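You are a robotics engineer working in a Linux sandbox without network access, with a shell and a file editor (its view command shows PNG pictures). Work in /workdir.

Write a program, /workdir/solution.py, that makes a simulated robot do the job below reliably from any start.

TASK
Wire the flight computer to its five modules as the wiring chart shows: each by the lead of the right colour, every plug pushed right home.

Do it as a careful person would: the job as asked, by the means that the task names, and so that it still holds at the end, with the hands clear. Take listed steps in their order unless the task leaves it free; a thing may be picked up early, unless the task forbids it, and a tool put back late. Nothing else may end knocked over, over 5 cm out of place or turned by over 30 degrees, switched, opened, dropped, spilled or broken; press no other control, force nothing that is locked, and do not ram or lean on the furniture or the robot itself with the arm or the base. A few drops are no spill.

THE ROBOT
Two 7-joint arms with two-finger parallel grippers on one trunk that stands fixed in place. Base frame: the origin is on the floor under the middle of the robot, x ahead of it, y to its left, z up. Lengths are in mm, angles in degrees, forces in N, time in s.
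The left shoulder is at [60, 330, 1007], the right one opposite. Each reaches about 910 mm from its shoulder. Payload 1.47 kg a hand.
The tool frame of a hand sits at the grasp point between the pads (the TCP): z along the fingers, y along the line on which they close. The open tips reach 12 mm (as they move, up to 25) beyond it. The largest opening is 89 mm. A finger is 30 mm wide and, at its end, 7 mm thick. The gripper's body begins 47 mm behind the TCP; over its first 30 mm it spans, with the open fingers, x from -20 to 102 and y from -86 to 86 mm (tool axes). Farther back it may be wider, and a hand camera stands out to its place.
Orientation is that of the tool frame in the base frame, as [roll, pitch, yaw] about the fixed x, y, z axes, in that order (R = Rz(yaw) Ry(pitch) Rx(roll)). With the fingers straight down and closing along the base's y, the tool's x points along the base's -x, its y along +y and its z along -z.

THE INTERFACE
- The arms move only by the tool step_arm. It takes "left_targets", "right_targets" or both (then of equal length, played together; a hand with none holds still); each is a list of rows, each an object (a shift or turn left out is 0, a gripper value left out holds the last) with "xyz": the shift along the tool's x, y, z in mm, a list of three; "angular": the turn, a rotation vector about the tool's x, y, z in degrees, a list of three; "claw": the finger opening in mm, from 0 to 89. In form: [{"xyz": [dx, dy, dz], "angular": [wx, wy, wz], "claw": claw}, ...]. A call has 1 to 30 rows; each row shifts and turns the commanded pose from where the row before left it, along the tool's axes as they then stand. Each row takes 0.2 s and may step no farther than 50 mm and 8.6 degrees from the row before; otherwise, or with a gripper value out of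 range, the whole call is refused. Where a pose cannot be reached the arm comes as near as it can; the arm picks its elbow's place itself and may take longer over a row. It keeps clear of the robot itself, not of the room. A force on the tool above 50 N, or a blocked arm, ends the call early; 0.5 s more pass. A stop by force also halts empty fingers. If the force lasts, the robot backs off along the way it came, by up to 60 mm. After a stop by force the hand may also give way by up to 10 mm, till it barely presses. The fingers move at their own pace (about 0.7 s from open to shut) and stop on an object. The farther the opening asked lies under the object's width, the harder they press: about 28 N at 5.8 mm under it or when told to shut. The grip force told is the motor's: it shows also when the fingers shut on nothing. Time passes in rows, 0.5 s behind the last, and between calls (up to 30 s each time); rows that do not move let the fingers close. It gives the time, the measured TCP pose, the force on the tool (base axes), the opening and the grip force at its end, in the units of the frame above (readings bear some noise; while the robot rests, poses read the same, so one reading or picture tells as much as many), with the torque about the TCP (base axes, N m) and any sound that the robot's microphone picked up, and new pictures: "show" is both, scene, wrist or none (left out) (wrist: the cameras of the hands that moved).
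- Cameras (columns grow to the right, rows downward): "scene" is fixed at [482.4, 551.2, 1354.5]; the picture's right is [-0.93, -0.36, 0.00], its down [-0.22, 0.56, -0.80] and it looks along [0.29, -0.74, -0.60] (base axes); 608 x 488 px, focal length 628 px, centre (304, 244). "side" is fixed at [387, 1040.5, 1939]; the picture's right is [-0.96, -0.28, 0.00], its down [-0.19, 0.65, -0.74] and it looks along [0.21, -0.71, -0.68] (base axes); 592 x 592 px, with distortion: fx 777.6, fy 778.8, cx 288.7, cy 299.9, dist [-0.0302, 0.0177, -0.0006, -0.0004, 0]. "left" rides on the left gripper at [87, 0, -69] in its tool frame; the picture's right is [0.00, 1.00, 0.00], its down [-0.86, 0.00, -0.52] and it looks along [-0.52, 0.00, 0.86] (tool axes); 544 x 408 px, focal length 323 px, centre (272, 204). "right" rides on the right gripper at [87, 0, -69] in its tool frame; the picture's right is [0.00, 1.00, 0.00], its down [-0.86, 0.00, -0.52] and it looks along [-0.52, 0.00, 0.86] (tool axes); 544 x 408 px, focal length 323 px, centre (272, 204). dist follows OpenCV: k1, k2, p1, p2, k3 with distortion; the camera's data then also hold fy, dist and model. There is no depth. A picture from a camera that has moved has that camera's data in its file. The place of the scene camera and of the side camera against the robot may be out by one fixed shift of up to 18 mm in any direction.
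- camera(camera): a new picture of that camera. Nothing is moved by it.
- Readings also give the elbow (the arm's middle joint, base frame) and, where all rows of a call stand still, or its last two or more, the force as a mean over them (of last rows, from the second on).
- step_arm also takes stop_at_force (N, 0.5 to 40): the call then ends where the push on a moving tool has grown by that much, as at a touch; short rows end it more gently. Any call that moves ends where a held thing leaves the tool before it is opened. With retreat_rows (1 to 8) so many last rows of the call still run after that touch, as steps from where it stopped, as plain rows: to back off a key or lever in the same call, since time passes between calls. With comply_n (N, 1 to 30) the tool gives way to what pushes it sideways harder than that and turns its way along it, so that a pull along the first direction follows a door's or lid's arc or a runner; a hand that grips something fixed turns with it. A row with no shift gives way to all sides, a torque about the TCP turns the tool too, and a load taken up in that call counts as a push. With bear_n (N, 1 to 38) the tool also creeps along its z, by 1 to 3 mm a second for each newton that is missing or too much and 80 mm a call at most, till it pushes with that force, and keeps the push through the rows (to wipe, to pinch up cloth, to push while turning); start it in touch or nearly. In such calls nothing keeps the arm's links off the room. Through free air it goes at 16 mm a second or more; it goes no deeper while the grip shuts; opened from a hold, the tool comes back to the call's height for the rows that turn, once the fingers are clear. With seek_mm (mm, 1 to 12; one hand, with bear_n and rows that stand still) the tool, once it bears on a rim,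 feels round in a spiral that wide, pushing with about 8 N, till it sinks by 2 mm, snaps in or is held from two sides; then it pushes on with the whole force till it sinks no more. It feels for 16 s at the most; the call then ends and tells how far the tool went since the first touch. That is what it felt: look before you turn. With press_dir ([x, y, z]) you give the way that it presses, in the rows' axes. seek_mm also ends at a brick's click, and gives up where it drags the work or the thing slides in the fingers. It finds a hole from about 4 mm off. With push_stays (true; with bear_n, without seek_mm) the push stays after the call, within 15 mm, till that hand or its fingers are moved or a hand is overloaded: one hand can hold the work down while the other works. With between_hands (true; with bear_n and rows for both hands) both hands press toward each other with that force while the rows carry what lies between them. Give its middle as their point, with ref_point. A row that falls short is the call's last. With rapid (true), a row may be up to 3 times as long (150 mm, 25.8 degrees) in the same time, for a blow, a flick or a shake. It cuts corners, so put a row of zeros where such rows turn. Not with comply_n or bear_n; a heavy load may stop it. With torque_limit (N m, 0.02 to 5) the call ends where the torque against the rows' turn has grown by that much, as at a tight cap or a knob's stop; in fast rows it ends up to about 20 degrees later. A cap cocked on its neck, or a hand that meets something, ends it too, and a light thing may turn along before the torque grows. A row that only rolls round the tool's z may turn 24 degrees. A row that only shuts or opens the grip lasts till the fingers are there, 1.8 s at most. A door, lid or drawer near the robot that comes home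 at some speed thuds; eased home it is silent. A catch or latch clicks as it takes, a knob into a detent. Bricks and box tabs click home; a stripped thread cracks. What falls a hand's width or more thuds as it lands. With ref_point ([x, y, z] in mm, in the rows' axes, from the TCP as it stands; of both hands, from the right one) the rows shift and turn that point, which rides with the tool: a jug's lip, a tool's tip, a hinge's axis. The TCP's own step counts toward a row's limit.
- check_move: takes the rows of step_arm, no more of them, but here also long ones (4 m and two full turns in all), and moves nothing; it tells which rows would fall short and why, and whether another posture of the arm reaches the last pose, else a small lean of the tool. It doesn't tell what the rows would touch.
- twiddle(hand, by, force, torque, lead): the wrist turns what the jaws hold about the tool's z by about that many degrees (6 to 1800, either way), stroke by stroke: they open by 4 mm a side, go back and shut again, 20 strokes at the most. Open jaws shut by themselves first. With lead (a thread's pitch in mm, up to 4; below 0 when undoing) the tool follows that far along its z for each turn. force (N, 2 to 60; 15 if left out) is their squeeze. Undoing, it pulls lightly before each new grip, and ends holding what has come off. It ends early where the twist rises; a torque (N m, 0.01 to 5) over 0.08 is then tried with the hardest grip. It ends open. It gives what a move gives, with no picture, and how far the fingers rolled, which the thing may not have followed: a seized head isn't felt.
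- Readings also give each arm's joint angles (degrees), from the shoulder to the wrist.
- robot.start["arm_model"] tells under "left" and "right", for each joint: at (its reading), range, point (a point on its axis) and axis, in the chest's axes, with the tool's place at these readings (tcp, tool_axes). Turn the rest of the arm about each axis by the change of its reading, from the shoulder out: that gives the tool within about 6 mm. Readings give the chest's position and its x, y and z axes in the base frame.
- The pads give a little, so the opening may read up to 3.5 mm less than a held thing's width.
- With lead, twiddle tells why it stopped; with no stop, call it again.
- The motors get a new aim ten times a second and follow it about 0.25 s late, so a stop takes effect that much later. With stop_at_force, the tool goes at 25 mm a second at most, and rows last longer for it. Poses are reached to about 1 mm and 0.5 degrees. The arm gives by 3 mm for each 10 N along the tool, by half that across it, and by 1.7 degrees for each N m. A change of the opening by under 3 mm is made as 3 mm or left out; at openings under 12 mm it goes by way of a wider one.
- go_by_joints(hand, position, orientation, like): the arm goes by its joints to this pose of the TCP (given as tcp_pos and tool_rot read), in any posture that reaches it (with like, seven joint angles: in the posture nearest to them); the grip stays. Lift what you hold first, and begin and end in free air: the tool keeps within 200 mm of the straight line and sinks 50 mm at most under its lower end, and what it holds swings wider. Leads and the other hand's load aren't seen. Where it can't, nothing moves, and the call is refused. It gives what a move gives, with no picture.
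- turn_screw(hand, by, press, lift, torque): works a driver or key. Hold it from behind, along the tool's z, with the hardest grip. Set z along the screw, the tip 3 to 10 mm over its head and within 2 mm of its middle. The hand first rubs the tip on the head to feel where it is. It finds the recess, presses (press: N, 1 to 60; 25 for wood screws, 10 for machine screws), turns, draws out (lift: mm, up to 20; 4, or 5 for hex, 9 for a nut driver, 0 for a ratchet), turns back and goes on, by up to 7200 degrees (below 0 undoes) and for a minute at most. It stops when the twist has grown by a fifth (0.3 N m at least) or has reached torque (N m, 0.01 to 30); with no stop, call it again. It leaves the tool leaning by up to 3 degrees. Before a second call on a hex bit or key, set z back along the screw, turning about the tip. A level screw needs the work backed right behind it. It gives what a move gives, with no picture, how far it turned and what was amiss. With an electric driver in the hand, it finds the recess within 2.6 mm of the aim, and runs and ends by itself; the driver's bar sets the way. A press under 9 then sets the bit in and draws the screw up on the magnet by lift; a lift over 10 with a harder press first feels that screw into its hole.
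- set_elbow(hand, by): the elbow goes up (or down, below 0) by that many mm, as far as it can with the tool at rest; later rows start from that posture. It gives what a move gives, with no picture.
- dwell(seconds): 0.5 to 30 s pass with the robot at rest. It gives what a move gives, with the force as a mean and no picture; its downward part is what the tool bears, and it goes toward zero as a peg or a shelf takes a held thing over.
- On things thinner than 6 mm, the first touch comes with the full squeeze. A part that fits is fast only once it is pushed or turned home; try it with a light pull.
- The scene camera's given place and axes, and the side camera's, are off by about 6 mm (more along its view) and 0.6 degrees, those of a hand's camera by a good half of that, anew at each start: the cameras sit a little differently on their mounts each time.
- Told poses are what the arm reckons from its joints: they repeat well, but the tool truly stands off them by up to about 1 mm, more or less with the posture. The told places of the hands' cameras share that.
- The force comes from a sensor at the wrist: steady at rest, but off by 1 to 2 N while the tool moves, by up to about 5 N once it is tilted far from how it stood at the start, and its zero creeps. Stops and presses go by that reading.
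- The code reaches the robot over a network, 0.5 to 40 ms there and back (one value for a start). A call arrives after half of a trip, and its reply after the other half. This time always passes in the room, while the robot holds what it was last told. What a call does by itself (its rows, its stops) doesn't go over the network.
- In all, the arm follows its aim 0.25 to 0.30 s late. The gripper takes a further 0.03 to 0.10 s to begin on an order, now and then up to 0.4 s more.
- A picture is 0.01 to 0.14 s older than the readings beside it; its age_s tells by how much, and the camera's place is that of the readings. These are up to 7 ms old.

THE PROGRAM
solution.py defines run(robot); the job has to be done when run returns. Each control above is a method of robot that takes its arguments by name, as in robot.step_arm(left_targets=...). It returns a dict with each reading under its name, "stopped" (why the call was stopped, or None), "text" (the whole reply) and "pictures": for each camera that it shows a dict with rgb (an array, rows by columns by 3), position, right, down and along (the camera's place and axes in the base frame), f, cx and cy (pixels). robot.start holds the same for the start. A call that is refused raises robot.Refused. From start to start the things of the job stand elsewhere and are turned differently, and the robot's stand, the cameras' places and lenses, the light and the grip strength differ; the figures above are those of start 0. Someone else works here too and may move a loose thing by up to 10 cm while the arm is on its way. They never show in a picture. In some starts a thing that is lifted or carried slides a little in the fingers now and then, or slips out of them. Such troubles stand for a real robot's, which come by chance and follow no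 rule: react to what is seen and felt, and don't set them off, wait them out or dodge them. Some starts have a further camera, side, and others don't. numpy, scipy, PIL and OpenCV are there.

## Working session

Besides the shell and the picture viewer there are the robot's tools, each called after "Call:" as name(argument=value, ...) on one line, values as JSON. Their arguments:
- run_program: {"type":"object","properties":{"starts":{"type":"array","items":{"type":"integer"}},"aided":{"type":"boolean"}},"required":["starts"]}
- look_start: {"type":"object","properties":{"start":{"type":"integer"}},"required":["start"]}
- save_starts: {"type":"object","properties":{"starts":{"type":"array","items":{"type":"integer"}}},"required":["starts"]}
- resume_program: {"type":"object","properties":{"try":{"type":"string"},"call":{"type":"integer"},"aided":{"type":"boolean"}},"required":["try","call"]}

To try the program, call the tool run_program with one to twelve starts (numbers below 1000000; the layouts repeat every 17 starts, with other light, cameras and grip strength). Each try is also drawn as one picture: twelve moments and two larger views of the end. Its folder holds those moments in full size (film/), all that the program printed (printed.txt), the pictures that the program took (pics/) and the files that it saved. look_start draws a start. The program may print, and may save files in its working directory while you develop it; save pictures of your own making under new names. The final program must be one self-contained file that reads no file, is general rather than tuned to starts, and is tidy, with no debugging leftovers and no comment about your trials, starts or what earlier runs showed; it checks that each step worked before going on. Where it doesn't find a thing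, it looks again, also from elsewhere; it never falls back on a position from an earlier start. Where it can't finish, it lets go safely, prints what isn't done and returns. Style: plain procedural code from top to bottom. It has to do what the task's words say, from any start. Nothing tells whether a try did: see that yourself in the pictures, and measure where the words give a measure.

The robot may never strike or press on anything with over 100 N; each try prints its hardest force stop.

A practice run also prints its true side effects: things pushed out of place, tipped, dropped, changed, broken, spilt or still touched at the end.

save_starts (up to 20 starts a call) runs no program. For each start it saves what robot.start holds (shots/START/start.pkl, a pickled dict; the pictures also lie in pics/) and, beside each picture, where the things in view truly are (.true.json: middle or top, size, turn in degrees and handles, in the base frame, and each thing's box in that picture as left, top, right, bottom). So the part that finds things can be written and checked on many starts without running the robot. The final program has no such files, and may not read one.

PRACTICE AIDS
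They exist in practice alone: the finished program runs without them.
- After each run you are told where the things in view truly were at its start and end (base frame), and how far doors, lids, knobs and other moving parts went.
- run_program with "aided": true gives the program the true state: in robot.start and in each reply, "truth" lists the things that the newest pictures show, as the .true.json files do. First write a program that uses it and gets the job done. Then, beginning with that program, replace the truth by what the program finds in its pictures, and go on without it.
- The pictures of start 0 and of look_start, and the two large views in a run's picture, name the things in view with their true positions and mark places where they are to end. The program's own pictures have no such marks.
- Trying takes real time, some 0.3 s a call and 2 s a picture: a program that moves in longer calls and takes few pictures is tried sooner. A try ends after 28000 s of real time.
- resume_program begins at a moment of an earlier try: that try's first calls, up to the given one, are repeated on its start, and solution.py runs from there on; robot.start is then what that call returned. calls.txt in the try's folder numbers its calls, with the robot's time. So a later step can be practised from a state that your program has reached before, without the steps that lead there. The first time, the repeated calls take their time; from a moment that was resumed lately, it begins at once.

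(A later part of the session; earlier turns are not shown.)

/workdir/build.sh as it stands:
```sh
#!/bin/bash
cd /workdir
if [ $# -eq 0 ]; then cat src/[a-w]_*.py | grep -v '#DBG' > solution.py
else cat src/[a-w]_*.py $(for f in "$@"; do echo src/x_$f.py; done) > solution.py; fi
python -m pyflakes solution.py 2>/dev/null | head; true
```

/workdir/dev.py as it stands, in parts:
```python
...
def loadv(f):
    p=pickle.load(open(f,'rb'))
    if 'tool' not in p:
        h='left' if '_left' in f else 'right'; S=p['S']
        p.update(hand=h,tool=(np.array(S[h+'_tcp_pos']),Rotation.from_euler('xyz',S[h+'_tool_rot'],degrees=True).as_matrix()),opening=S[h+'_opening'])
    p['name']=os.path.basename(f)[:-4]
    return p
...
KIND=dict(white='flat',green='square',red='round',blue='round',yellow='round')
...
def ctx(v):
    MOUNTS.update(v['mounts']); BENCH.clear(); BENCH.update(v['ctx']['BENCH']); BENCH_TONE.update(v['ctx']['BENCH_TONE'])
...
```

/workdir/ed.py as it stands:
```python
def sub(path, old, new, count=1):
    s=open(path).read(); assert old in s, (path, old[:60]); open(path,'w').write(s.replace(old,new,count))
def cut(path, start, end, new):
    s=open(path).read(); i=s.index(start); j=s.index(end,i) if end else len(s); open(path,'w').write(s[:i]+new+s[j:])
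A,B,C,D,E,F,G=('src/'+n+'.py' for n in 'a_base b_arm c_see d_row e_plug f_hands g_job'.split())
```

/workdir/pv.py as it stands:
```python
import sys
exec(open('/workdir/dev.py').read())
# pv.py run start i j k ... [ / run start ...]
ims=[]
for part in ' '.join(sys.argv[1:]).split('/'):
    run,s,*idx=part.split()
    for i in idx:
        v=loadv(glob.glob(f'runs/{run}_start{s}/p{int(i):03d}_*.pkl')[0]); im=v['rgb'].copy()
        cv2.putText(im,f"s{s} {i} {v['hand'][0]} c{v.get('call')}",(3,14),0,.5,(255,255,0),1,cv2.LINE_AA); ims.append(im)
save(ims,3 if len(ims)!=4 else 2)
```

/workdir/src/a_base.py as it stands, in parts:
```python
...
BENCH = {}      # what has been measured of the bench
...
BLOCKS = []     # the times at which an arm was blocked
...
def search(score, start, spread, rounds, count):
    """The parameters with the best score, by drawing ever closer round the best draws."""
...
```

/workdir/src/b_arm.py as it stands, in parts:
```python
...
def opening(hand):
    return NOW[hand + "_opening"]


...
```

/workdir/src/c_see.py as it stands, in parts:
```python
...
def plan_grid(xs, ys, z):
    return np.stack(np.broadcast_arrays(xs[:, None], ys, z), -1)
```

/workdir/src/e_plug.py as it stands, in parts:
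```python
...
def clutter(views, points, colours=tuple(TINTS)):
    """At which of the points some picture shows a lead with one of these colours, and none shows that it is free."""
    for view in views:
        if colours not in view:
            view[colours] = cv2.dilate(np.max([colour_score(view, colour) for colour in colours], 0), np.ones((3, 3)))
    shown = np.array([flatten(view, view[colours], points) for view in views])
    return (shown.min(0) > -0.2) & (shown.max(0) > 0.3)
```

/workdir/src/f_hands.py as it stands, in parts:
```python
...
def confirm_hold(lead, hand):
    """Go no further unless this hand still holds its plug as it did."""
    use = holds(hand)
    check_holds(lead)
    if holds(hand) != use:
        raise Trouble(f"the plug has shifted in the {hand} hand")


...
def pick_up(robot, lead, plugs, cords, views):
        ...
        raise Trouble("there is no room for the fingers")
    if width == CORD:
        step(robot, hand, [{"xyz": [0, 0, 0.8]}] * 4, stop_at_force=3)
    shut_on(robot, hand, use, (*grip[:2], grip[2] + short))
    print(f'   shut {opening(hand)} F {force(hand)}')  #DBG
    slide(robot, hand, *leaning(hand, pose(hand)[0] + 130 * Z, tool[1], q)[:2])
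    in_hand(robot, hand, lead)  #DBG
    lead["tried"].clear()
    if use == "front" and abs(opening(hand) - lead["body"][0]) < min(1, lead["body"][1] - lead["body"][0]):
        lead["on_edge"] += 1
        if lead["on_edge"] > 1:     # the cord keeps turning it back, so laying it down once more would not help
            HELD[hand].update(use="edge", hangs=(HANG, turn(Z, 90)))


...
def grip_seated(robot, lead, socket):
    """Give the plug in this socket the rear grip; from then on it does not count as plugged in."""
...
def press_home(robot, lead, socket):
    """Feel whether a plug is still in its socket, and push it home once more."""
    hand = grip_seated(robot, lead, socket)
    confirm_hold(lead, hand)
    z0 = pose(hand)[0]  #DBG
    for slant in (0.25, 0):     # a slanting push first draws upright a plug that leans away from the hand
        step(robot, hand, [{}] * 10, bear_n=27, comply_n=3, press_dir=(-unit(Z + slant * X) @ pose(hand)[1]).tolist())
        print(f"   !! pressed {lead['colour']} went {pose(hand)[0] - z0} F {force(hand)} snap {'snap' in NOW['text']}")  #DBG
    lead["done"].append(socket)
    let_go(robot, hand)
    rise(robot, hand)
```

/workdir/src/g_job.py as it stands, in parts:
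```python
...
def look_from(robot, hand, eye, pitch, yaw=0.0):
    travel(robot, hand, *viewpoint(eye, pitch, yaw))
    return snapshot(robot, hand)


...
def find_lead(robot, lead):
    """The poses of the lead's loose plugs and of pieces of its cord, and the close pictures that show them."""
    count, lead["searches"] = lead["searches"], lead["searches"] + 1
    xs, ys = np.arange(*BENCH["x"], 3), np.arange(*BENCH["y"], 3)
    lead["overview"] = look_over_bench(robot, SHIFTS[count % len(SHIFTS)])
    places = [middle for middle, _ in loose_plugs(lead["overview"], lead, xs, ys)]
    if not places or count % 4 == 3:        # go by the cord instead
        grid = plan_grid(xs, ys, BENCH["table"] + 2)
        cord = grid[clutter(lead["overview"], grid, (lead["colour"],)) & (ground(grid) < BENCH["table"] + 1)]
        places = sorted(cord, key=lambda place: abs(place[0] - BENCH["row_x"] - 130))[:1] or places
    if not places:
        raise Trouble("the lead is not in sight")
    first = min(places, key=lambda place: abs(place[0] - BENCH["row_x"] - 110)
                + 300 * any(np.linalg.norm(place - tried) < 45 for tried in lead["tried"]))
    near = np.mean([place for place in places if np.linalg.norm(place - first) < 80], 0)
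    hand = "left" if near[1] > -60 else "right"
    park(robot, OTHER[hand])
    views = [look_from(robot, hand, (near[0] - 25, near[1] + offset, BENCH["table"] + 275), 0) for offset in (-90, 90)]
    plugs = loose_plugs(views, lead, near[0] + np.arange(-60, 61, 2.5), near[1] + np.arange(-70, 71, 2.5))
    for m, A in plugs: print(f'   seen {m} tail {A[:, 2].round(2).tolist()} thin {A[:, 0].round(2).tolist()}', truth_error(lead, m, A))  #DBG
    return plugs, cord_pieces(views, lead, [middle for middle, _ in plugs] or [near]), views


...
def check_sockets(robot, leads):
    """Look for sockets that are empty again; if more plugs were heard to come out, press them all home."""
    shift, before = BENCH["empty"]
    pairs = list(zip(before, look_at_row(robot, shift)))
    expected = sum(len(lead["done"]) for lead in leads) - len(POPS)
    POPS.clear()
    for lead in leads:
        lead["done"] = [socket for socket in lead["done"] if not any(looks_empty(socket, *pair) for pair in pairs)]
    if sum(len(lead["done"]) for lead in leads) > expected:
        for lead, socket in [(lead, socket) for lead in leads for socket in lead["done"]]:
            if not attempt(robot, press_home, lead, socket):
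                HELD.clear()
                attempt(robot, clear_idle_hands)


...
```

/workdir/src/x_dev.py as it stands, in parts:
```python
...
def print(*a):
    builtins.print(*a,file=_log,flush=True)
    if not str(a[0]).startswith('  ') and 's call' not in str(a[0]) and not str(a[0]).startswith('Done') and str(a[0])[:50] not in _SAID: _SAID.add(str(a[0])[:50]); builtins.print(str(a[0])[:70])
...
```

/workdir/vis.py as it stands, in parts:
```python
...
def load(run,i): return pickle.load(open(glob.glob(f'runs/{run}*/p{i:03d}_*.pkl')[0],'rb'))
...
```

```bash
cd /workdir; python pv.py 042 1033 11 12 13 14 15 16 17 18 19; sed -n '1,/^187s/p' runs/042_start1033/log.txt | grep -v -E "^ *(moved|socket)" | sed 's/  */ /g' | cut -c1-200 | head -14
```

```text
54s call 45 pic 11 white done 0 L None R None
 seen [746.1 94.9 746.1] tail [1.0, 0.04, 0.03] thin [-0.02, -0.12, 0.99] err [0.1 1. 0.1] tilt 87 yaw -87.0 z [740.0, 752.0]
 seen [699.3 142.3 746.1] tail [0.99, 0.16, -0.04] thin [0.06, -0.11, 0.99] err [1.3 1.5 1. ] tilt 90 yaw -81.0 z [740.0, 750.0]
 kinked 0.0
 kinked 0.0
 choice left front [-19.5 0. 20. ] at [699.3 142.3 746.1] width 17 cost 8 way [-0.04, -0.01, -1.0] q [16. 50. 0. 75. 1. 56. 25.]
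 relook [ 0.7 -0.5 -0.5] tail [0.99, 0.15, -0.03] share 0.95 err [2. 0.9 0.5] tilt 90 yaw -81.0 z [740.0, 750.0]
 shut 17.1 F [0.2 0.1 0.1]
 in left pic 16 off(way,side,tail) [ 0.5 0.2 -1. ] tilt 90 wanted 88
95s call 77 pic 17 white done 0 L front R None
 both #12 cost 60 left [ 634.7 -56.6 1229.6] [ 21. 20. 2. 70. 47. 60. -65.] other [ 645.6 -147.7 939.5] [ 15. 24. 5. 136. 7. -49. -4.]
 hangs [ 663. -144.2 911.7] off [ 4.8 0.1 -7.3] tail [0.01, 0.01, 1.0] twist 33 awk 0.00 err [0. 0.8 2.7] tilt 1 yaw 47.0 z [887.0, 934.0]
 relook [-0.6 0.4 1.1] tail [0.03, 0.02, 1.0] share 0.97 err [-0.5 -0.7 3.8] tilt 1 yaw 47.0 z [886.0, 934.0]
 shut 10.1 F [ 0.1 -0.1 0.3] lean 21
```

View /workdir/v/a.png

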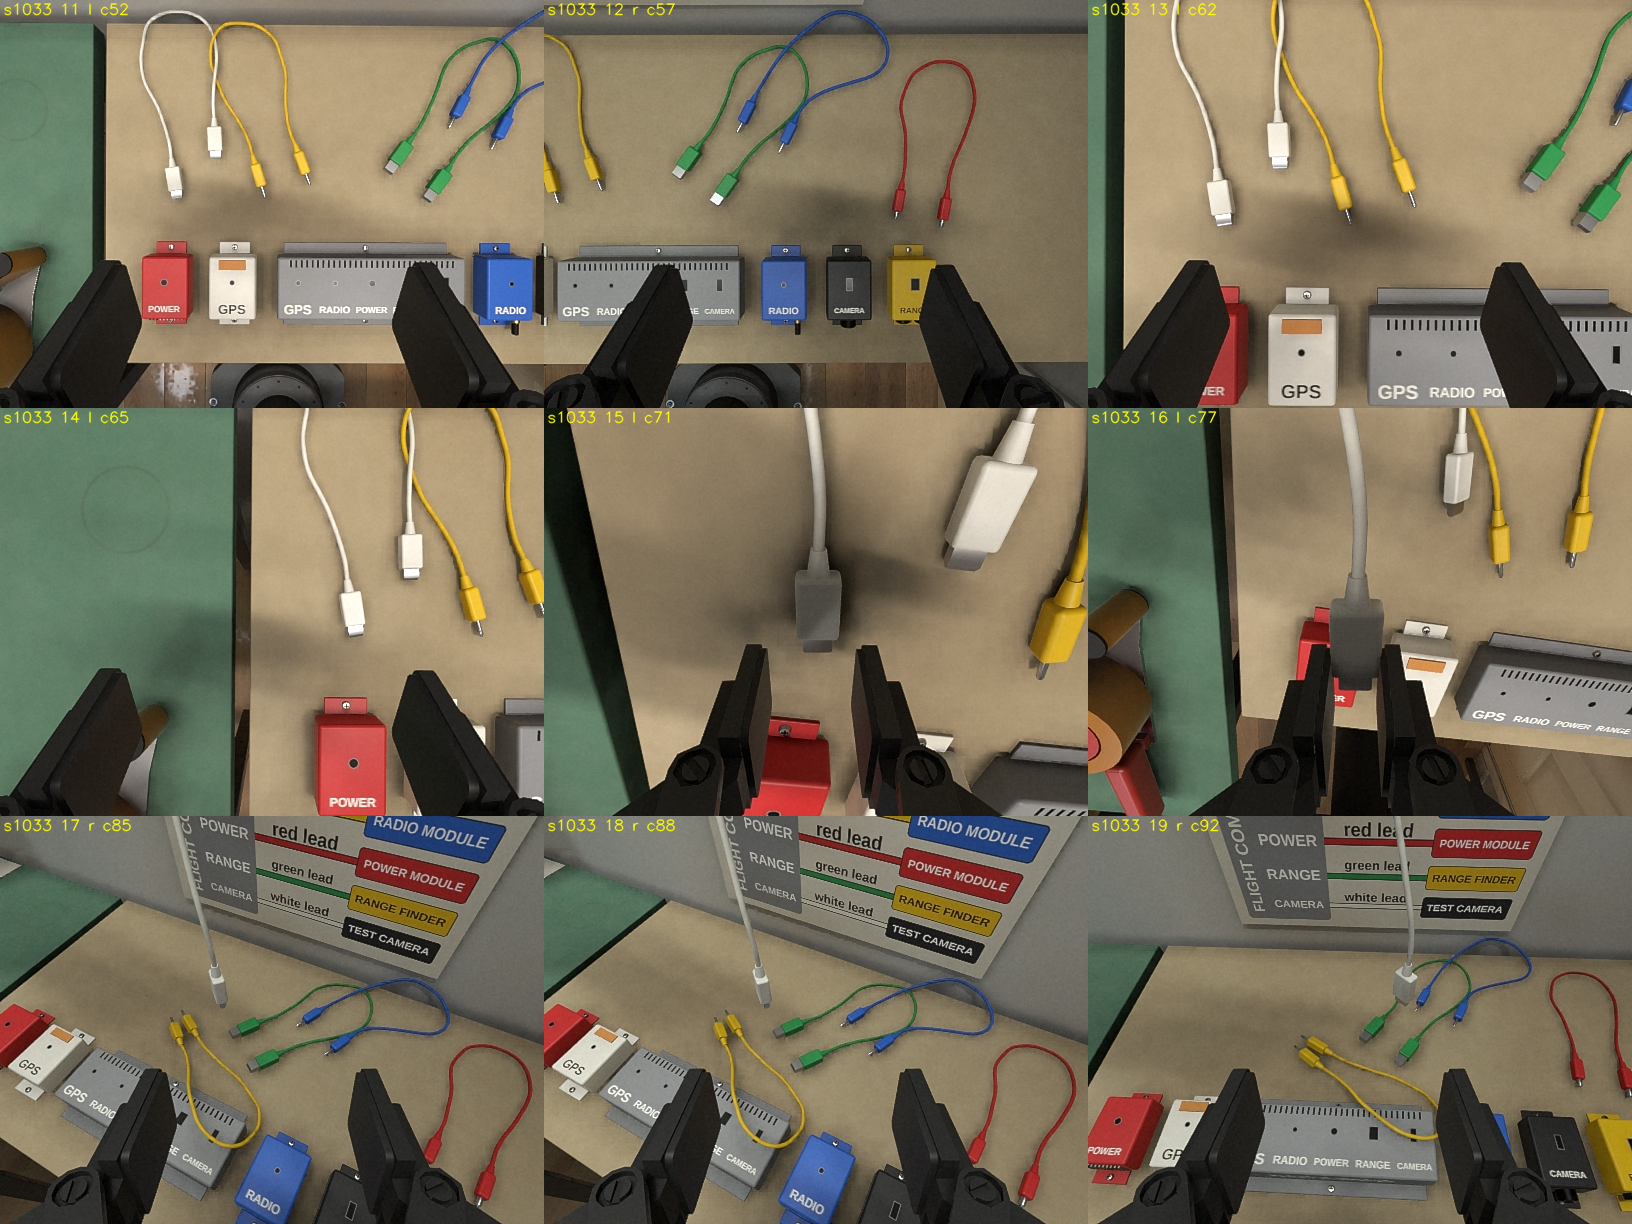

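```bash
cd /workdir; python - <<'E'
import glob,cv2,numpy as np
ims=[]
for s in range(1003,1020):
    d=glob.glob(f'runs/039_start{s}')+glob.glob(f'runs/040_start{s}')
    f=[x for x in sorted(glob.glob(d[0]+'/pics/*.png')) if '000_' not in x and 'scene' not in x]
    a,b=cv2.imread(f[11]),cv2.imread(f[12])
    im=np.hstack([a[:245,70:400],b[:245,110:480]]); im=cv2.resize(im,None,fx=.8,fy=.8,interpolation=cv2.INTER_AREA)
    cv2.putText(im,str(s%17),(3,180),0,.7,(0,255,255),2); ims.append(im)
ims.append(ims[0]*0)
cv2.imwrite('v/a.png',np.vstack([np.hstack(ims[i:i+3]) for i in range(0,18,3)]))
E
```

```text
(no output)
```

View /workdir/v/a.png

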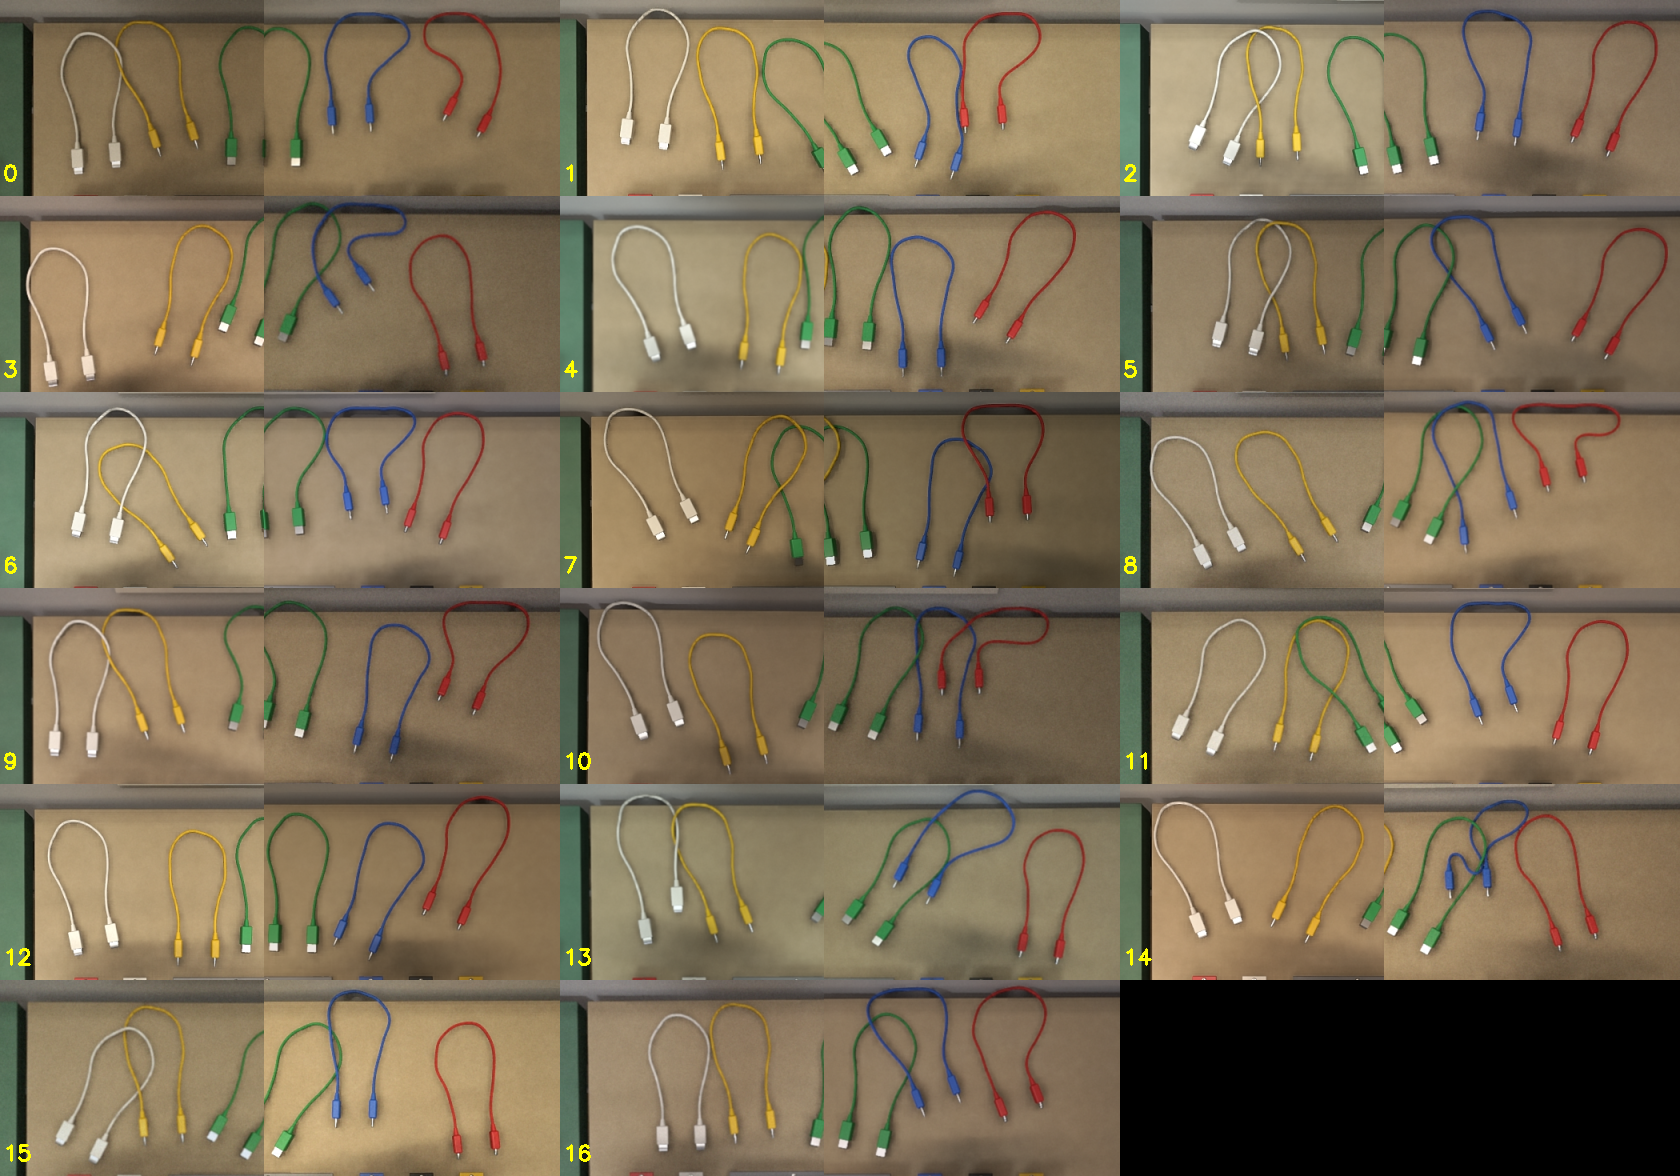

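```bash
cd /workdir; python - <<'E'
import glob,re,collections,ast
H=collections.Counter(); bad=[]
for f in sorted(glob.glob('runs/0[234]*_start*/log.txt')):
    t=open(f).read(); m=re.search(r'END (\[.*\])',t)
    if not m: continue
    L=ast.literal_eval(m[1])
    for c,p,tilt in L:
        if abs(p[0]-583)>9 or not 775<p[2]<800: continue
        dz=p[2]-{'b':781.5,'y':781.5,'g':781.5,'r':783.5,'w':783.5}[c]
        H[c,tilt]+=1
        if (tilt or 0)>3 or dz>1: bad.append((f.split('/')[1],c,p,tilt))
for c in 'wyrgb': print(c,sorted((k[1],v) for k,v in H.items() if k[0]==c and k[1] is not None))
for b in bad: print(b)
E
cat src/e_plug.py
```

```text
w [(0, 79), (1, 4), (2, 4), (3, 4), (4, 2), (5, 1), (8, 1), (10, 1)]
y [(0, 85), (1, 18)]
r [(0, 76), (1, 11), (2, 10), (3, 3), (4, 1), (5, 1)]
g [(0, 83), (1, 10), (2, 1)]
b [(0, 86), (1, 18)]
('023_start1', 'w', [584.0, -214.0, 785.0], 4)
('023_start2', 'w', [584.0, -67.0, 784.0], 4)
('025_start3', 'r', [584.0, 144.0, 784.0], 4)
('026_start13', 'w', [584.0, -314.0, 786.0], 5)
('027_start9', 'w', [580.0, -314.0, 785.0], 8)
('041_start1016', 'r', [585.0, 144.0, 785.0], 5)
('042_start1016', 'y', [583.0, -44.0, 784.0], 0)
('042_start1033', 'w', [586.0, -166.0, 787.0], 10)

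# ---------------------------------------------------------------- the plugs

# How far towards its full tint a pixel is that lies on the very edge of a plug.
EDGE_SHARE = {"white": 0.42, "yellow": 0.5, "green": 0.38, "blue": 0.45, "red": 0.38}
ROUNDING = np.array([0.8, 0.8, 2.2])        # by how much its rounded edges make a plug's body look smaller
TAIL_WIDTHS = [7, 6.5, 6, 5, 3.4, 3.4, 3.4, 3, 3, 3, 3, 2, 2]       # of sleeve and cord, every 3 mm behind the body


def on_bench_plane(view):
    """Per pixel: the x and y at which its sight line meets the plane of the bench top."""
    if "plane" not in view:
        rows, columns = np.indices(view["rgb"].shape[:2])
        view["plane"] = np.moveaxis(at_height(view, columns + 1j * rows, BENCH["table"]), -1, 0)[:2]
    return view["plane"]


def colour_score(view, colour):
    """Per pixel: 1 where it shows this colour of lead, -1 where it does not, 0 where that cannot be told."""
    tone, tint = tones(view), np.float32(TINTS[colour])
    along, across = (tone[..., :2] @ axis / (tint @ tint) for axis in (tint, tint[::-1] * np.float32([1, -1])))
    score = np.clip((along - EDGE_SHARE[colour]) * 4, -1, 1)
    if colour == "white":
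        foreign = (np.linalg.norm(tone[..., :2] - tint, axis=2) > 0.22) | (tone[..., 2] < -0.7)
    else:
        foreign = np.abs(across) > 0.15 + 0.3 * np.abs(along)
    score = np.where(foreign, np.minimum(score, -0.4), score)
    x, y = on_bench_plane(view)
    off_bench = (x < BENCH["x"][0]) | (y != np.clip(y, *BENCH["y"]))
    blind = np.uint8(np.where(x > BENCH["x"][1], colour == "white", off_bench))
    for shade, middle, size in BENCH["boxes"]:
        if shade == colour or (colour == "white" and shade != "yellow"):
            paint(blind, view, box_corners(middle, size, BENCH["axes"]), 1)
    score[(blind > 0) & (score > -0.5) | (unhidden(view) == 0)] = 0
    return np.float32(score)


def blurred(view, score, near, blur):
    """The score smoothed by that many mm at the distance of a point."""
    depth = max((near - sight_line(view, 0j)[0]) @ view["along"], 40)
    return cv2.GaussianBlur(score, (0, 0), blur * view["f"] / depth)


def outline_score(views, scores, lead, middles, axes, spacing):
    """The area in mm2 of the lead's colour, less that of others, that plugs in these poses cover in a picture."""
    size, total = np.array(lead["body"]) - ROUNDING, 0
    lines = [((np.arange(n) + 0.5) / n - 0.5) * length for length in size for n in [int(np.ceil(length / spacing))]]
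    stubs = [((0, 0, 1.5 + 3 * i), 3 * width) for i, width in enumerate(TAIL_WIDTHS)]
    if lead["colour"] == "white":       # bare metal has the tint of white
        stubs += [((0, y, -z), 9) for y in (-4, 0, 4) for z in np.arange(1.5, lead["tip"], 3)]
    stub, stub_area = np.array([point for point, _ in stubs], float), np.array([area for _, area in stubs])
    for view, score in zip(views, scores):
        to_eye = np.einsum("nij,ni->nj", axes, unit(sight_line(view, 0j)[0] - middles))
        points, areas = [], []
        for k in range(3):
            face = np.array(list(itertools.product(*(lines[:k] + [[size[k] / 2]] + lines[k + 1:]))))
            points.append(face * np.where(to_eye < 0, -1, 1)[:, None])
            areas.append(np.repeat(np.abs(to_eye[:, k, None]) * size.prod() / size[k] / len(face), len(face), 1))
        slope = np.hypot(to_eye[:, 0], to_eye[:, 1])[:, None]
        in_sight = np.clip((np.abs(stub[:, 2]) * slope - size[0] / 2 * np.abs(to_eye[:, 2:])) / 3 + 0.5, 0, 1)
        points.append(np.broadcast_to(stub + np.sign(stub) * size / 2 * Z, (len(axes), *stub.shape)))
        areas.append(stub_area * np.where(stub[:, 2] > 0, slope, np.abs(to_eye[:, :1])) * in_sight)
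        spots = middles[:, None] + np.concatenate(points, 1) @ axes.transpose(0, 2, 1)
        total = total + (flatten(view, score, spots) * np.concatenate(areas, 1)).sum(1)
    return total / len(views)


def refine_plug(views, scores, lead, middle, axes, spread, blur, rounds=8, count=120):
    """Shift and turn a plug's body, by about spread (mm, tilt, roll), until it fits the pictures best."""
    smooth = [blurred(view, score, middle, blur) for view, score in zip(views, scores)]

    def moved(change):
        middles = middle + change[..., :3]
        turned = axes @ Rotation.from_rotvec(change[..., 3:], degrees=True).as_matrix()
        lowest = middles[..., 2:] - np.abs(turned[..., 2, :]) @ (np.array(lead["body"])[:, None] / 2)
        return middles + np.maximum(BENCH["table"] - 0.5 - lowest, 0) * Z, turned

    def score(change):
        middles, turned = moved(change)
        plumb = 8 * np.exp((turned[:, 2, 2] - 1) / 0.008)       # in doubt, a plug that hangs is upright
        return outline_score(views, smooth, lead, middles, turned, 2.2 * blur) + plumb

    change, fit = search(score, np.zeros(6), np.repeat(spread, (3, 2, 1)), rounds, count)
    return *moved(change), fit


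def likely_places(views, scores, xs, ys, zs):
    """Where something as thick as a plug shows in all the pictures, the clearest place first."""
    grid = np.array([plan_grid(xs, ys, z) for z in zs])
    seen = [flatten(view, blurred(view, score, grid[0].mean((0, 1)), 4), grid.reshape(-1, len(ys), 3))
            for view, score in zip(views, scores)]
    lift = grid[..., 2] - ground(grid[0])
    votes = np.sum(seen, 0).reshape(lift.shape) - np.where(lift < 3, 9, np.minimum(lift / 150, 0.5))
    peaks = np.nonzero((votes == ndimage.maximum_filter(votes, (15, 9, 9))) & (votes > 0.2))
    return grid[peaks][np.argsort(-votes[peaks])]


def shown_share(views, scores, lead, middle, axes):
    """From 1 where the pictures show a plug in this pose down to -1 where they show none."""
    shown, told, whole = (outline_score(views, [part(score) for score in scores], lead, middle[None], axes[None], 2)[0]
                          for part in (np.copy, np.abs, np.ones_like))
    return shown / max(told, 0.6 * whole)


def rough_fit(views, scores, lead, near, turns):
    """Of plugs near this place that are turned in these ways, the one that fits the pictures best."""
    tries = [(near + shift * axes[:, 2], axes) for axes in turns for shift in (-6, 0, 6)]
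    smooth = [blurred(view, score, near, 2) for view, score in zip(views, scores)]
    return tries[outline_score(views, smooth, lead, *map(np.array, zip(*tries)), 4).argmax()]


def fit_plug(views, scores, lead, near):
    """The pose of the plug that lies at this rough place."""
    tails = [turn(Z, yaw) @ turn(Y, -rise) @ X for rise in (-30, 0, 30, 60) for yaw in range(0, 360, 20)]
    middle, axes = rough_fit(views, scores, lead, near, [frame(Z, tail) for tail in tails])
    fits = [refine_plug(views, scores, lead, middle, axes @ flip, (3, 12, 25), 1.6, 6)
            for flip in (np.eye(3), turn(X, 180))]
    middle, axes, _ = max(fits, key=lambda fit: fit[2])
    fits = [refine_plug(views, scores, lead, middle, axes @ turn(Z, roll), (0.8, 4, 12), 0.9)
            for roll in range(0, 90 if lead["kind"] == "round" else 180, 45)]
    return max(fits, key=lambda fit: fit[2])[:2]


def loose_plugs(views, lead, xs, ys):
    """The poses of the lead's plugs that the pictures show in this part of the bench, the surest first."""
    scores, found = [colour_score(view, lead["colour"]) for view in views], []
    for near in likely_places(views, scores, xs, ys, BENCH["table"] + np.arange(6, 100, 4))[:6]:
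        plug = fit_plug(views, scores, lead, near)
        sureness = shown_share(views, scores, lead, *plug) - (plug[0][2] - BENCH["table"]) / 300
        if sureness > 0.42 and all(np.linalg.norm(plug[0] - middle) > 12 for _, (middle, _) in found):
            found.append((sureness, plug))
    return [plug for _, plug in sorted(found, key=lambda find: -find[0])[:2]]


def hanging_plug(views, lead, near, axes):
    """The pose of the plug that hangs near this point, if one does; it is likely to be turned like these axes."""
    scores, offsets = [colour_score(view, lead["colour"]) for view in views], np.arange(-90, 91, 3.0)
    heights = near[2] + np.arange(-90, 140, 3.0)
    tilts = [turn(turn(Z, yaw) @ X, tilt) @ axes for tilt in (0, 20, 40, 60) for yaw in range(0, 360, 30)]
    for place in likely_places(views, scores, near[0] + offsets, near[1] + offsets, heights)[:3]:
        rough = rough_fit(views, scores, lead, place, tilts)
        middle, upright, _ = refine_plug(views, scores, lead, *rough, (3, 6, 5), 1.6)
        fits = {roll: refine_plug(views, scores, lead, middle, upright @ turn(Z, roll), (0.8, 3, 10), 0.9)
                for roll in ((0, 45) if lead["kind"] == "round" else (0, 45, 90, -45))}
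        plug = fits[max(fits, key=lambda roll: fits[roll][2] * (1.03 if roll == 0 else 1))][:2]
        if shown_share(views, scores, lead, *plug) > 0.55:
            return plug
    return None


def cord_pieces(views, lead, anchors):
    """Straight pieces of the lead's cord a little way from these plugs, each as a pose with z leading away."""
    scores = [blurred(view, colour_score(view, lead["colour"]), anchors[0], 0.6) for view in views]
    rays, bends, heights = (part.ravel() for part in np.meshgrid(np.radians(np.arange(0, 360, 1.5)),
                                                                 np.radians(np.arange(-48, 49, 8)), (1.7, 4, 7)))
    outward, along = (np.column_stack([np.cos(angle), np.sin(angle), 0 * angle]) for angle in (rays, rays + bends))
    pieces = []
    for anchor, distance in itertools.product(anchors, (45, 65, 85)):
        middles = (anchor + distance * outward) * (1, 1, 0) + np.outer(BENCH["table"] + heights, Z)
        line = middles[:, None] + np.arange(-15, 16, 3)[:, None] * along[:, None]
        on, left, right = (np.min([flatten(view, score, line + side * np.cross(Z, along)[:, None])
                                   for view, score in zip(views, scores)], 0).mean(1) for side in (0, 4.5, -4.5))
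        best = (on - np.maximum(left, right)).argmax()
        if on[best] > 0.2:
            pieces.append((middles[best], frame(-Z, along[best])))
    return pieces


def clutter(views, points, colours=tuple(TINTS)):
    """At which of the points some picture shows a lead with one of these colours, and none shows that it is free."""
    for view in views:
        if colours not in view:
            view[colours] = cv2.dilate(np.max([colour_score(view, colour) for colour in colours], 0), np.ones((3, 3)))
    shown = np.array([flatten(view, view[colours], points) for view in views])
    return (shown.min(0) > -0.2) & (shown.max(0) > 0.3)
```

```bash
cd /workdir; cp old/v10_src/f_hands.py src/f_hands.py; sed -n 40,60p dev.py; sed -n '/^def note_bench/,/^def looks_empty/p' src/d_row.py | head -60; sed -n '/^def looks_empty/,$p' src/d_row.py | head -16
cat > t61.py <<'E'
exec(open('/workdir/dev.py').read())
import re
n=0
for f in sorted(glob.glob('runs/0[234]*_start*/log.txt')):
    d=os.path.dirname(f); t=open(f).read()
    if 'END' not in t: continue
    seen=set()
    for m in re.finditer(r'(\d+)s call (\d+) pic (\d+) (\w+) done 0 L None R None',t):
        c=m[4]
        if c in seen: continue
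        try: V=[loadv(glob.glob(f'{d}/p{int(m[3])+i:03d}_*.pkl')[0]) for i in (0,1)]; ctx(V[1])
        except Exception as e: continue
        n+=1
        g=plan_grid(BENCH['row_x']+np.arange(-24,16,1.5),np.arange(*BENCH['row_y'],1.5),BENCH['top']+2)
        for o in KIND:
            if o in seen or o=='white': continue
            k=clutter(V,g,(o,))
            if k.sum()>25: print(d[5:],m[3],'at',c,'loose',o,k.sum(),np.percentile(g[k][:,1],(5,95)).round(),g[k][:,0].min().round())
        seen.add(c)
print(n)
E
python t61.py
```

```text
def ctx(v):
    MOUNTS.update(v['mounts']); BENCH.clear(); BENCH.update(v['ctx']['BENCH']); BENCH_TONE.update(v['ctx']['BENCH_TONE'])
def truth_error(*a): return ''
def note_bench(computer, modules):
    """Keep the measures of the bench, and the boxes that stand on it with their colours."""
    places = np.array(sorted((socket["at"] for socket in [*computer, *modules.values()]), key=lambda at: at[1]))
    ahead, (row_x, _, top) = unit(np.cross((places[-1] - places[0]) * (1, 1, 0), Z)), places.mean(0)
    BENCH.update(row_x=row_x, row_y=(places[0, 1], places[-1, 1]), top=top, table=top - MODULE_HEIGHT,
                 wall=row_x + BENCH_DEPTH, axes=frame(ahead, Z), boxes=[], spans=[],
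                 x=(row_x - 85, row_x + 295), y=(places[0, 1] - 250, places[-1, 1] + 55))
    for shade, socket in [("grey", computer[2]), *modules.items()]:
        width = computer[0]["at"][1] - computer[4]["at"][1] + 44 if shade == "grey" else 54
        for length, height, inset in ((66, MODULE_HEIGHT + 1, 0), (96, 4, 16)):
            middle = socket["at"] - 6 * ahead + (height / 2 - MODULE_HEIGHT) * Z
            BENCH["boxes"].append((shade, middle, np.array([length, width - inset, height])))


def ground(points):
    """The height of the bench, or of what stands fixed on it, under each point."""
    heights = np.full(points.shape[:-1], BENCH["table"])
    for _, middle, size in BENCH["boxes"]:
        inside = (np.abs((points - middle) @ BENCH["axes"]) < size / 2 + 2)[..., :2].all(-1)
        heights[inside] = np.maximum(heights[inside], middle[2] + size[2] / 2)
    return heights

def looks_empty(socket, before, after):
    """Whether two pictures from the same place show a socket just as it was before anything was plugged in."""
    offsets = np.arange(-10, 10.1, 0.5)
    grid = plan_grid(socket["at"][0] + offsets, socket["at"][1] + offsets, socket["at"][2])
    old, new = (flatten(view, np.log(view["rgb"] + np.float32(15)), grid) for view in (before, after))
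    match = cv2.matchTemplate(new, old[4:-4, 4:-4], cv2.TM_CCOEFF_NORMED).max()
    print(f"   socket {socket['at']} seen {flatten(before, unhidden(before), grid).all()} match {match:.2f}")  #DBG
    return flatten(before, unhidden(before), grid).all() and match > 0.82


def sort_sockets(sockets):
    """The computer's five sockets from left to right, and the modules' sockets by the module's colour."""
    first = min(range(6), key=lambda i: sockets[i]["at"][1] - sockets[i + 4]["at"][1])
    computer, modules = sockets[first:first + 5], {}
    grey = np.median([socket["tone"][2] for socket in computer])
    for socket in sockets[:first] + sockets[first + 5:]:
023_start1 11 at blue loose blue 42 [-115. -112.] 559.0
025_start3 45 at yellow loose yellow 28 [-355. -354.] 579.0
026_start3 55 at yellow loose yellow 29 [-357. -354.] 585.0
027_start5 49 at yellow loose yellow 34 [-356. -353.] 582.0
028_start104 11 at blue loose yellow 26 [-256. -253.] 585.0
033_start120 41 at white loose yellow 28 [-255. -253.] 579.0
042_start1033 29 at yellow loose yellow 165 [-193. -133.] 571.0
260
```

```bash
cd /workdir; cat > t62.py <<'E'
import glob,pickle,numpy as np,collections
R=collections.defaultdict(list)
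for d in sorted(glob.glob('runs/0[34]*_start*')):
    fs=sorted(glob.glob(d+'/p[0-9]*.pkl'))
    if len(fs)<60: continue
    got={}
    for f in fs[-2:]:
        for t in pickle.load(open(f,'rb'))['S'].get('truth',[]):
            if t['name'].endswith('lead'): got[t['name']]=t
    for k,t in got.items(): R[k].append((t['foot_top_z'][1],t['centre'][0]))
for k,v in R.items():
    v=np.array(sorted(v)); print(k,len(v),' '.join(f'{a:.0f}@{b:.0f}' for a,b in v))
print(t)
E
python t62.py
```

```text
Traceback (most recent call last):
  File "/workdir/t62.py", line 10, in <module>
    for k,t in got.items(): R[k].append((t['foot_top_z'][1],t['centre'][0]))
                                         ~^^^^^^^^^^^^^^
KeyError: 'foot_top_z'
```

```bash
cd /workdir; python - <<'E'
import glob,pickle
f=sorted(glob.glob('runs/042_start1016/p[0-9]*.pkl'))[85]
for t in pickle.load(open(f,'rb'))['S']['truth']:
    if t['name'].endswith('lead'): print(str(t)[:300])
E
sed -i "s/t\['foot_top_z'\]\[1\]/2*t['centre'][2]-757/" t62.py; sed -i '$d' t62.py; python t62.py
```

```text
{'name': 'white lead', 'centre': [527.0, -247.0, 813.0], 'corners': [[583.0, -167.0, 805.0], [477.0, -221.0, 801.0], [482.0, -283.0, 795.0], [583.0, -315.0, 805.0]], 'top_z': 833.0}
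{'name': 'yellow lead', 'centre': [604.0, -156.0, 877.0], 'corners': [[585.0, -44.0, 824.0], [583.0, -44.0, 805.0], [583.0, -240.0, 805.0], [602.0, -232.0, 889.0]], 'top_z': 930.0}
{'name': 'green lead', 'centre': [788.0, -147.0, 743.0], 'corners': [[697.0, -85.0, 746.0], [710.0, -177.0, 747.0], [833.0, -195.0, 742.0], [852.0, -134.0, 742.0]], 'top_z': 747.0}
{'name': 'blue lead', 'centre': [850.0, -289.0, 748.0], 'corners': [[805.0, -201.0, 746.0], [781.0, -254.0, 746.0], [855.0, -363.0, 745.0], [895.0, -327.0, 760.0]], 'top_z': 762.0}
{'name': 'red lead', 'centre': [536.0, 35.0, 839.0], 'corners': [[583.0, 145.0, 805.0], [502.0, 83.0, 848.0], [583.0, -85.0, 805.0], [583.0, -85.0, 805.0]], 'top_z': 850.0}
white lead 20 817@630 827@611 839@525 857@641 861@527 865@526 865@534 867@525 867@526 867@527 867@527 869@527 871@530 877@523 877@527 879@642 879@648 885@645 887@524 889@643
yellow lead 20 837@539 837@626 843@551 843@551 849@538 851@527 851@528 851@536 853@579 855@595 855@632 857@632 859@544 865@639 881@639 883@639 895@638 911@622 941@643 969@621
green lead 20 823@805 885@625 889@625 889@626 893@625 895@625 895@625 899@541 899@626 901@541 901@542 901@545 905@625 907@625 909@624 911@625 919@624 927@710 939@620 955@614
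blue lead 20 821@639 825@620 831@629 843@639 849@605 861@579 865@642 869@528 877@639 883@548 889@641 893@642 899@534 903@648 905@638 907@523 923@602 945@606 959@609 963@604
red lead 20 831@554 835@615 839@616 847@627 849@622 855@530 859@536 863@536 863@537 869@536 875@632 877@574 881@630 893@530 897@541 905@534 913@632 923@539 927@537 969@560
```

```bash
cd /workdir; sed -i "s/2\*t\['centre'\]\[2\]-757/t['top_z']/" t62.py; python t62.py
```

```text
white lead 20 828@630 831@525 831@611 832@527 833@526 833@527 833@527 833@641 834@527 834@642 835@525 836@527 836@648 837@523 837@526 838@524 838@530 838@645 839@643 841@534
yellow lead 20 831@626 832@539 832@579 833@527 833@595 833@639 834@536 835@551 835@632 836@528 836@538 836@551 836@639 838@544 838@632 838@639 840@638 858@622 868@643 896@621
green lead 20 839@625 840@625 841@625 841@625 841@626 842@625 842@626 843@541 843@625 844@541 844@625 845@542 845@545 846@624 847@625 849@624 868@620 878@805 886@614 950@710
blue lead 20 827@629 828@579 828@639 829@639 831@642 833@639 837@528 840@620 840@648 844@642 847@548 848@638 848@641 850@523 853@534 859@605 892@602 899@609 905@604 905@606
red lead 20 827@622 828@554 828@627 830@536 830@536 831@536 831@537 833@530 833@615 834@574 834@616 834@632 837@530 838@630 846@534 846@632 851@541 852@539 855@537 906@560
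```

```bash
cd /workdir; python - <<'E'
from ed import *
sub(G,'''    views = [look_from(robot, hand, (near[0] - 25, near[1] + offset, BENCH["table"] + 275), 0) for offset in (-90, 90)]
''','''    height = BENCH["table"] + (310 if BENCH["spans"] and near[0] < BENCH["row_x"] + 140 else 275)     # over the arches
    views = [look_from(robot, hand, (near[0] - 25, near[1] + offset, height), 0) for offset in (-90, 90)]
''')
sub(G,'''    """Look for sockets that are empty again; if more plugs were heard to come out, press them all home."""''','''    """Look for sockets that are empty again; if other plugs may have been pulled loose, press them all home."""''')
sub(G,'''    if sum(len(lead["done"]) for lead in leads) > expected:''','''    if BLOCKS or sum(len(lead["done"]) for lead in leads) > expected:''')
sub(F,'''    hand = grip_seated(robot, lead, socket)
    confirm_hold(lead, hand)
''','''    hand = grip_seated(robot, lead, socket)
''')
sub(F,'''    if use == "front" and abs(opening(hand) - lead["body"][0]) < min(1, lead["body"][1] - lead["body"][0]):
        lead["on_edge"] += 1
''','''    if use == "front" and opening(hand) > 7 and abs(opening(hand) - lead["body"][1]) > 1.2:
        lead["on_edge"] += 1
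''')
E
sed -n '/^def lay_down/,/^def still_picture/p' src/f_hands.py | tail -32; ./build.sh dev
```

```text
    let_go(robot, hand)
    rise(robot, hand)


# ---------------------------------------------------------------- from hand to hand

def ways_in(lead, axes):
    """The directions from which a plug that is turned like these axes can be given the rear grip."""
    return [axes @ turn(Z, angle) @ Y for angle in range(0, 360, 90 if lead["kind"] == "round" else 180)]


def awkwardness(way):
    """How much too steep or too flat a hand must stand to come in this way; the camera would push the cord aside."""
    return max(-way[2] - 0.12, way[2] - 0.3, 0)


def plan_hang(lead):
    """Where the lead is held up so that its free plug can be taken: both hands' poses and postures."""
    hand, options = lead["helper"], []
    wish, (offset, axes) = lead["sockets"][0]["at"][1] + SIDE[hand] * 170, HELD[hand]["hangs"]
    for y, yaw, height in itertools.product(wish + np.arange(-40, 81, 40), range(-25, 96, 20), (150, 180)):
        hanging, heading = np.array([BENCH["row_x"] + 75, y, BENCH["top"] + height]), turn(Z, -SIDE[hand] * yaw)
        tool = grip_pose(held_out(hand, hanging - heading @ offset, yaw, 55), HELD[hand]["grip"])
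        for way in ways_in(lead, heading @ axes):
            if way[0] > 0.4 and SIDE[hand] * way[1] > -0.2:
                cost = (abs(y - wish) / 8 + abs(yaw - 75) / 3 + height / 6 + 30 * (1 - way[0])
                        + 40 * max(way @ heading[:, 0], 0) + 1000 * awkwardness(way))
                options.append((cost, tool, grip_pose((hanging, frame(way, Z)), GRIPS["rear"])))
    return best_for_both(hand, options)


def still_picture(robot, hand, lead):
```

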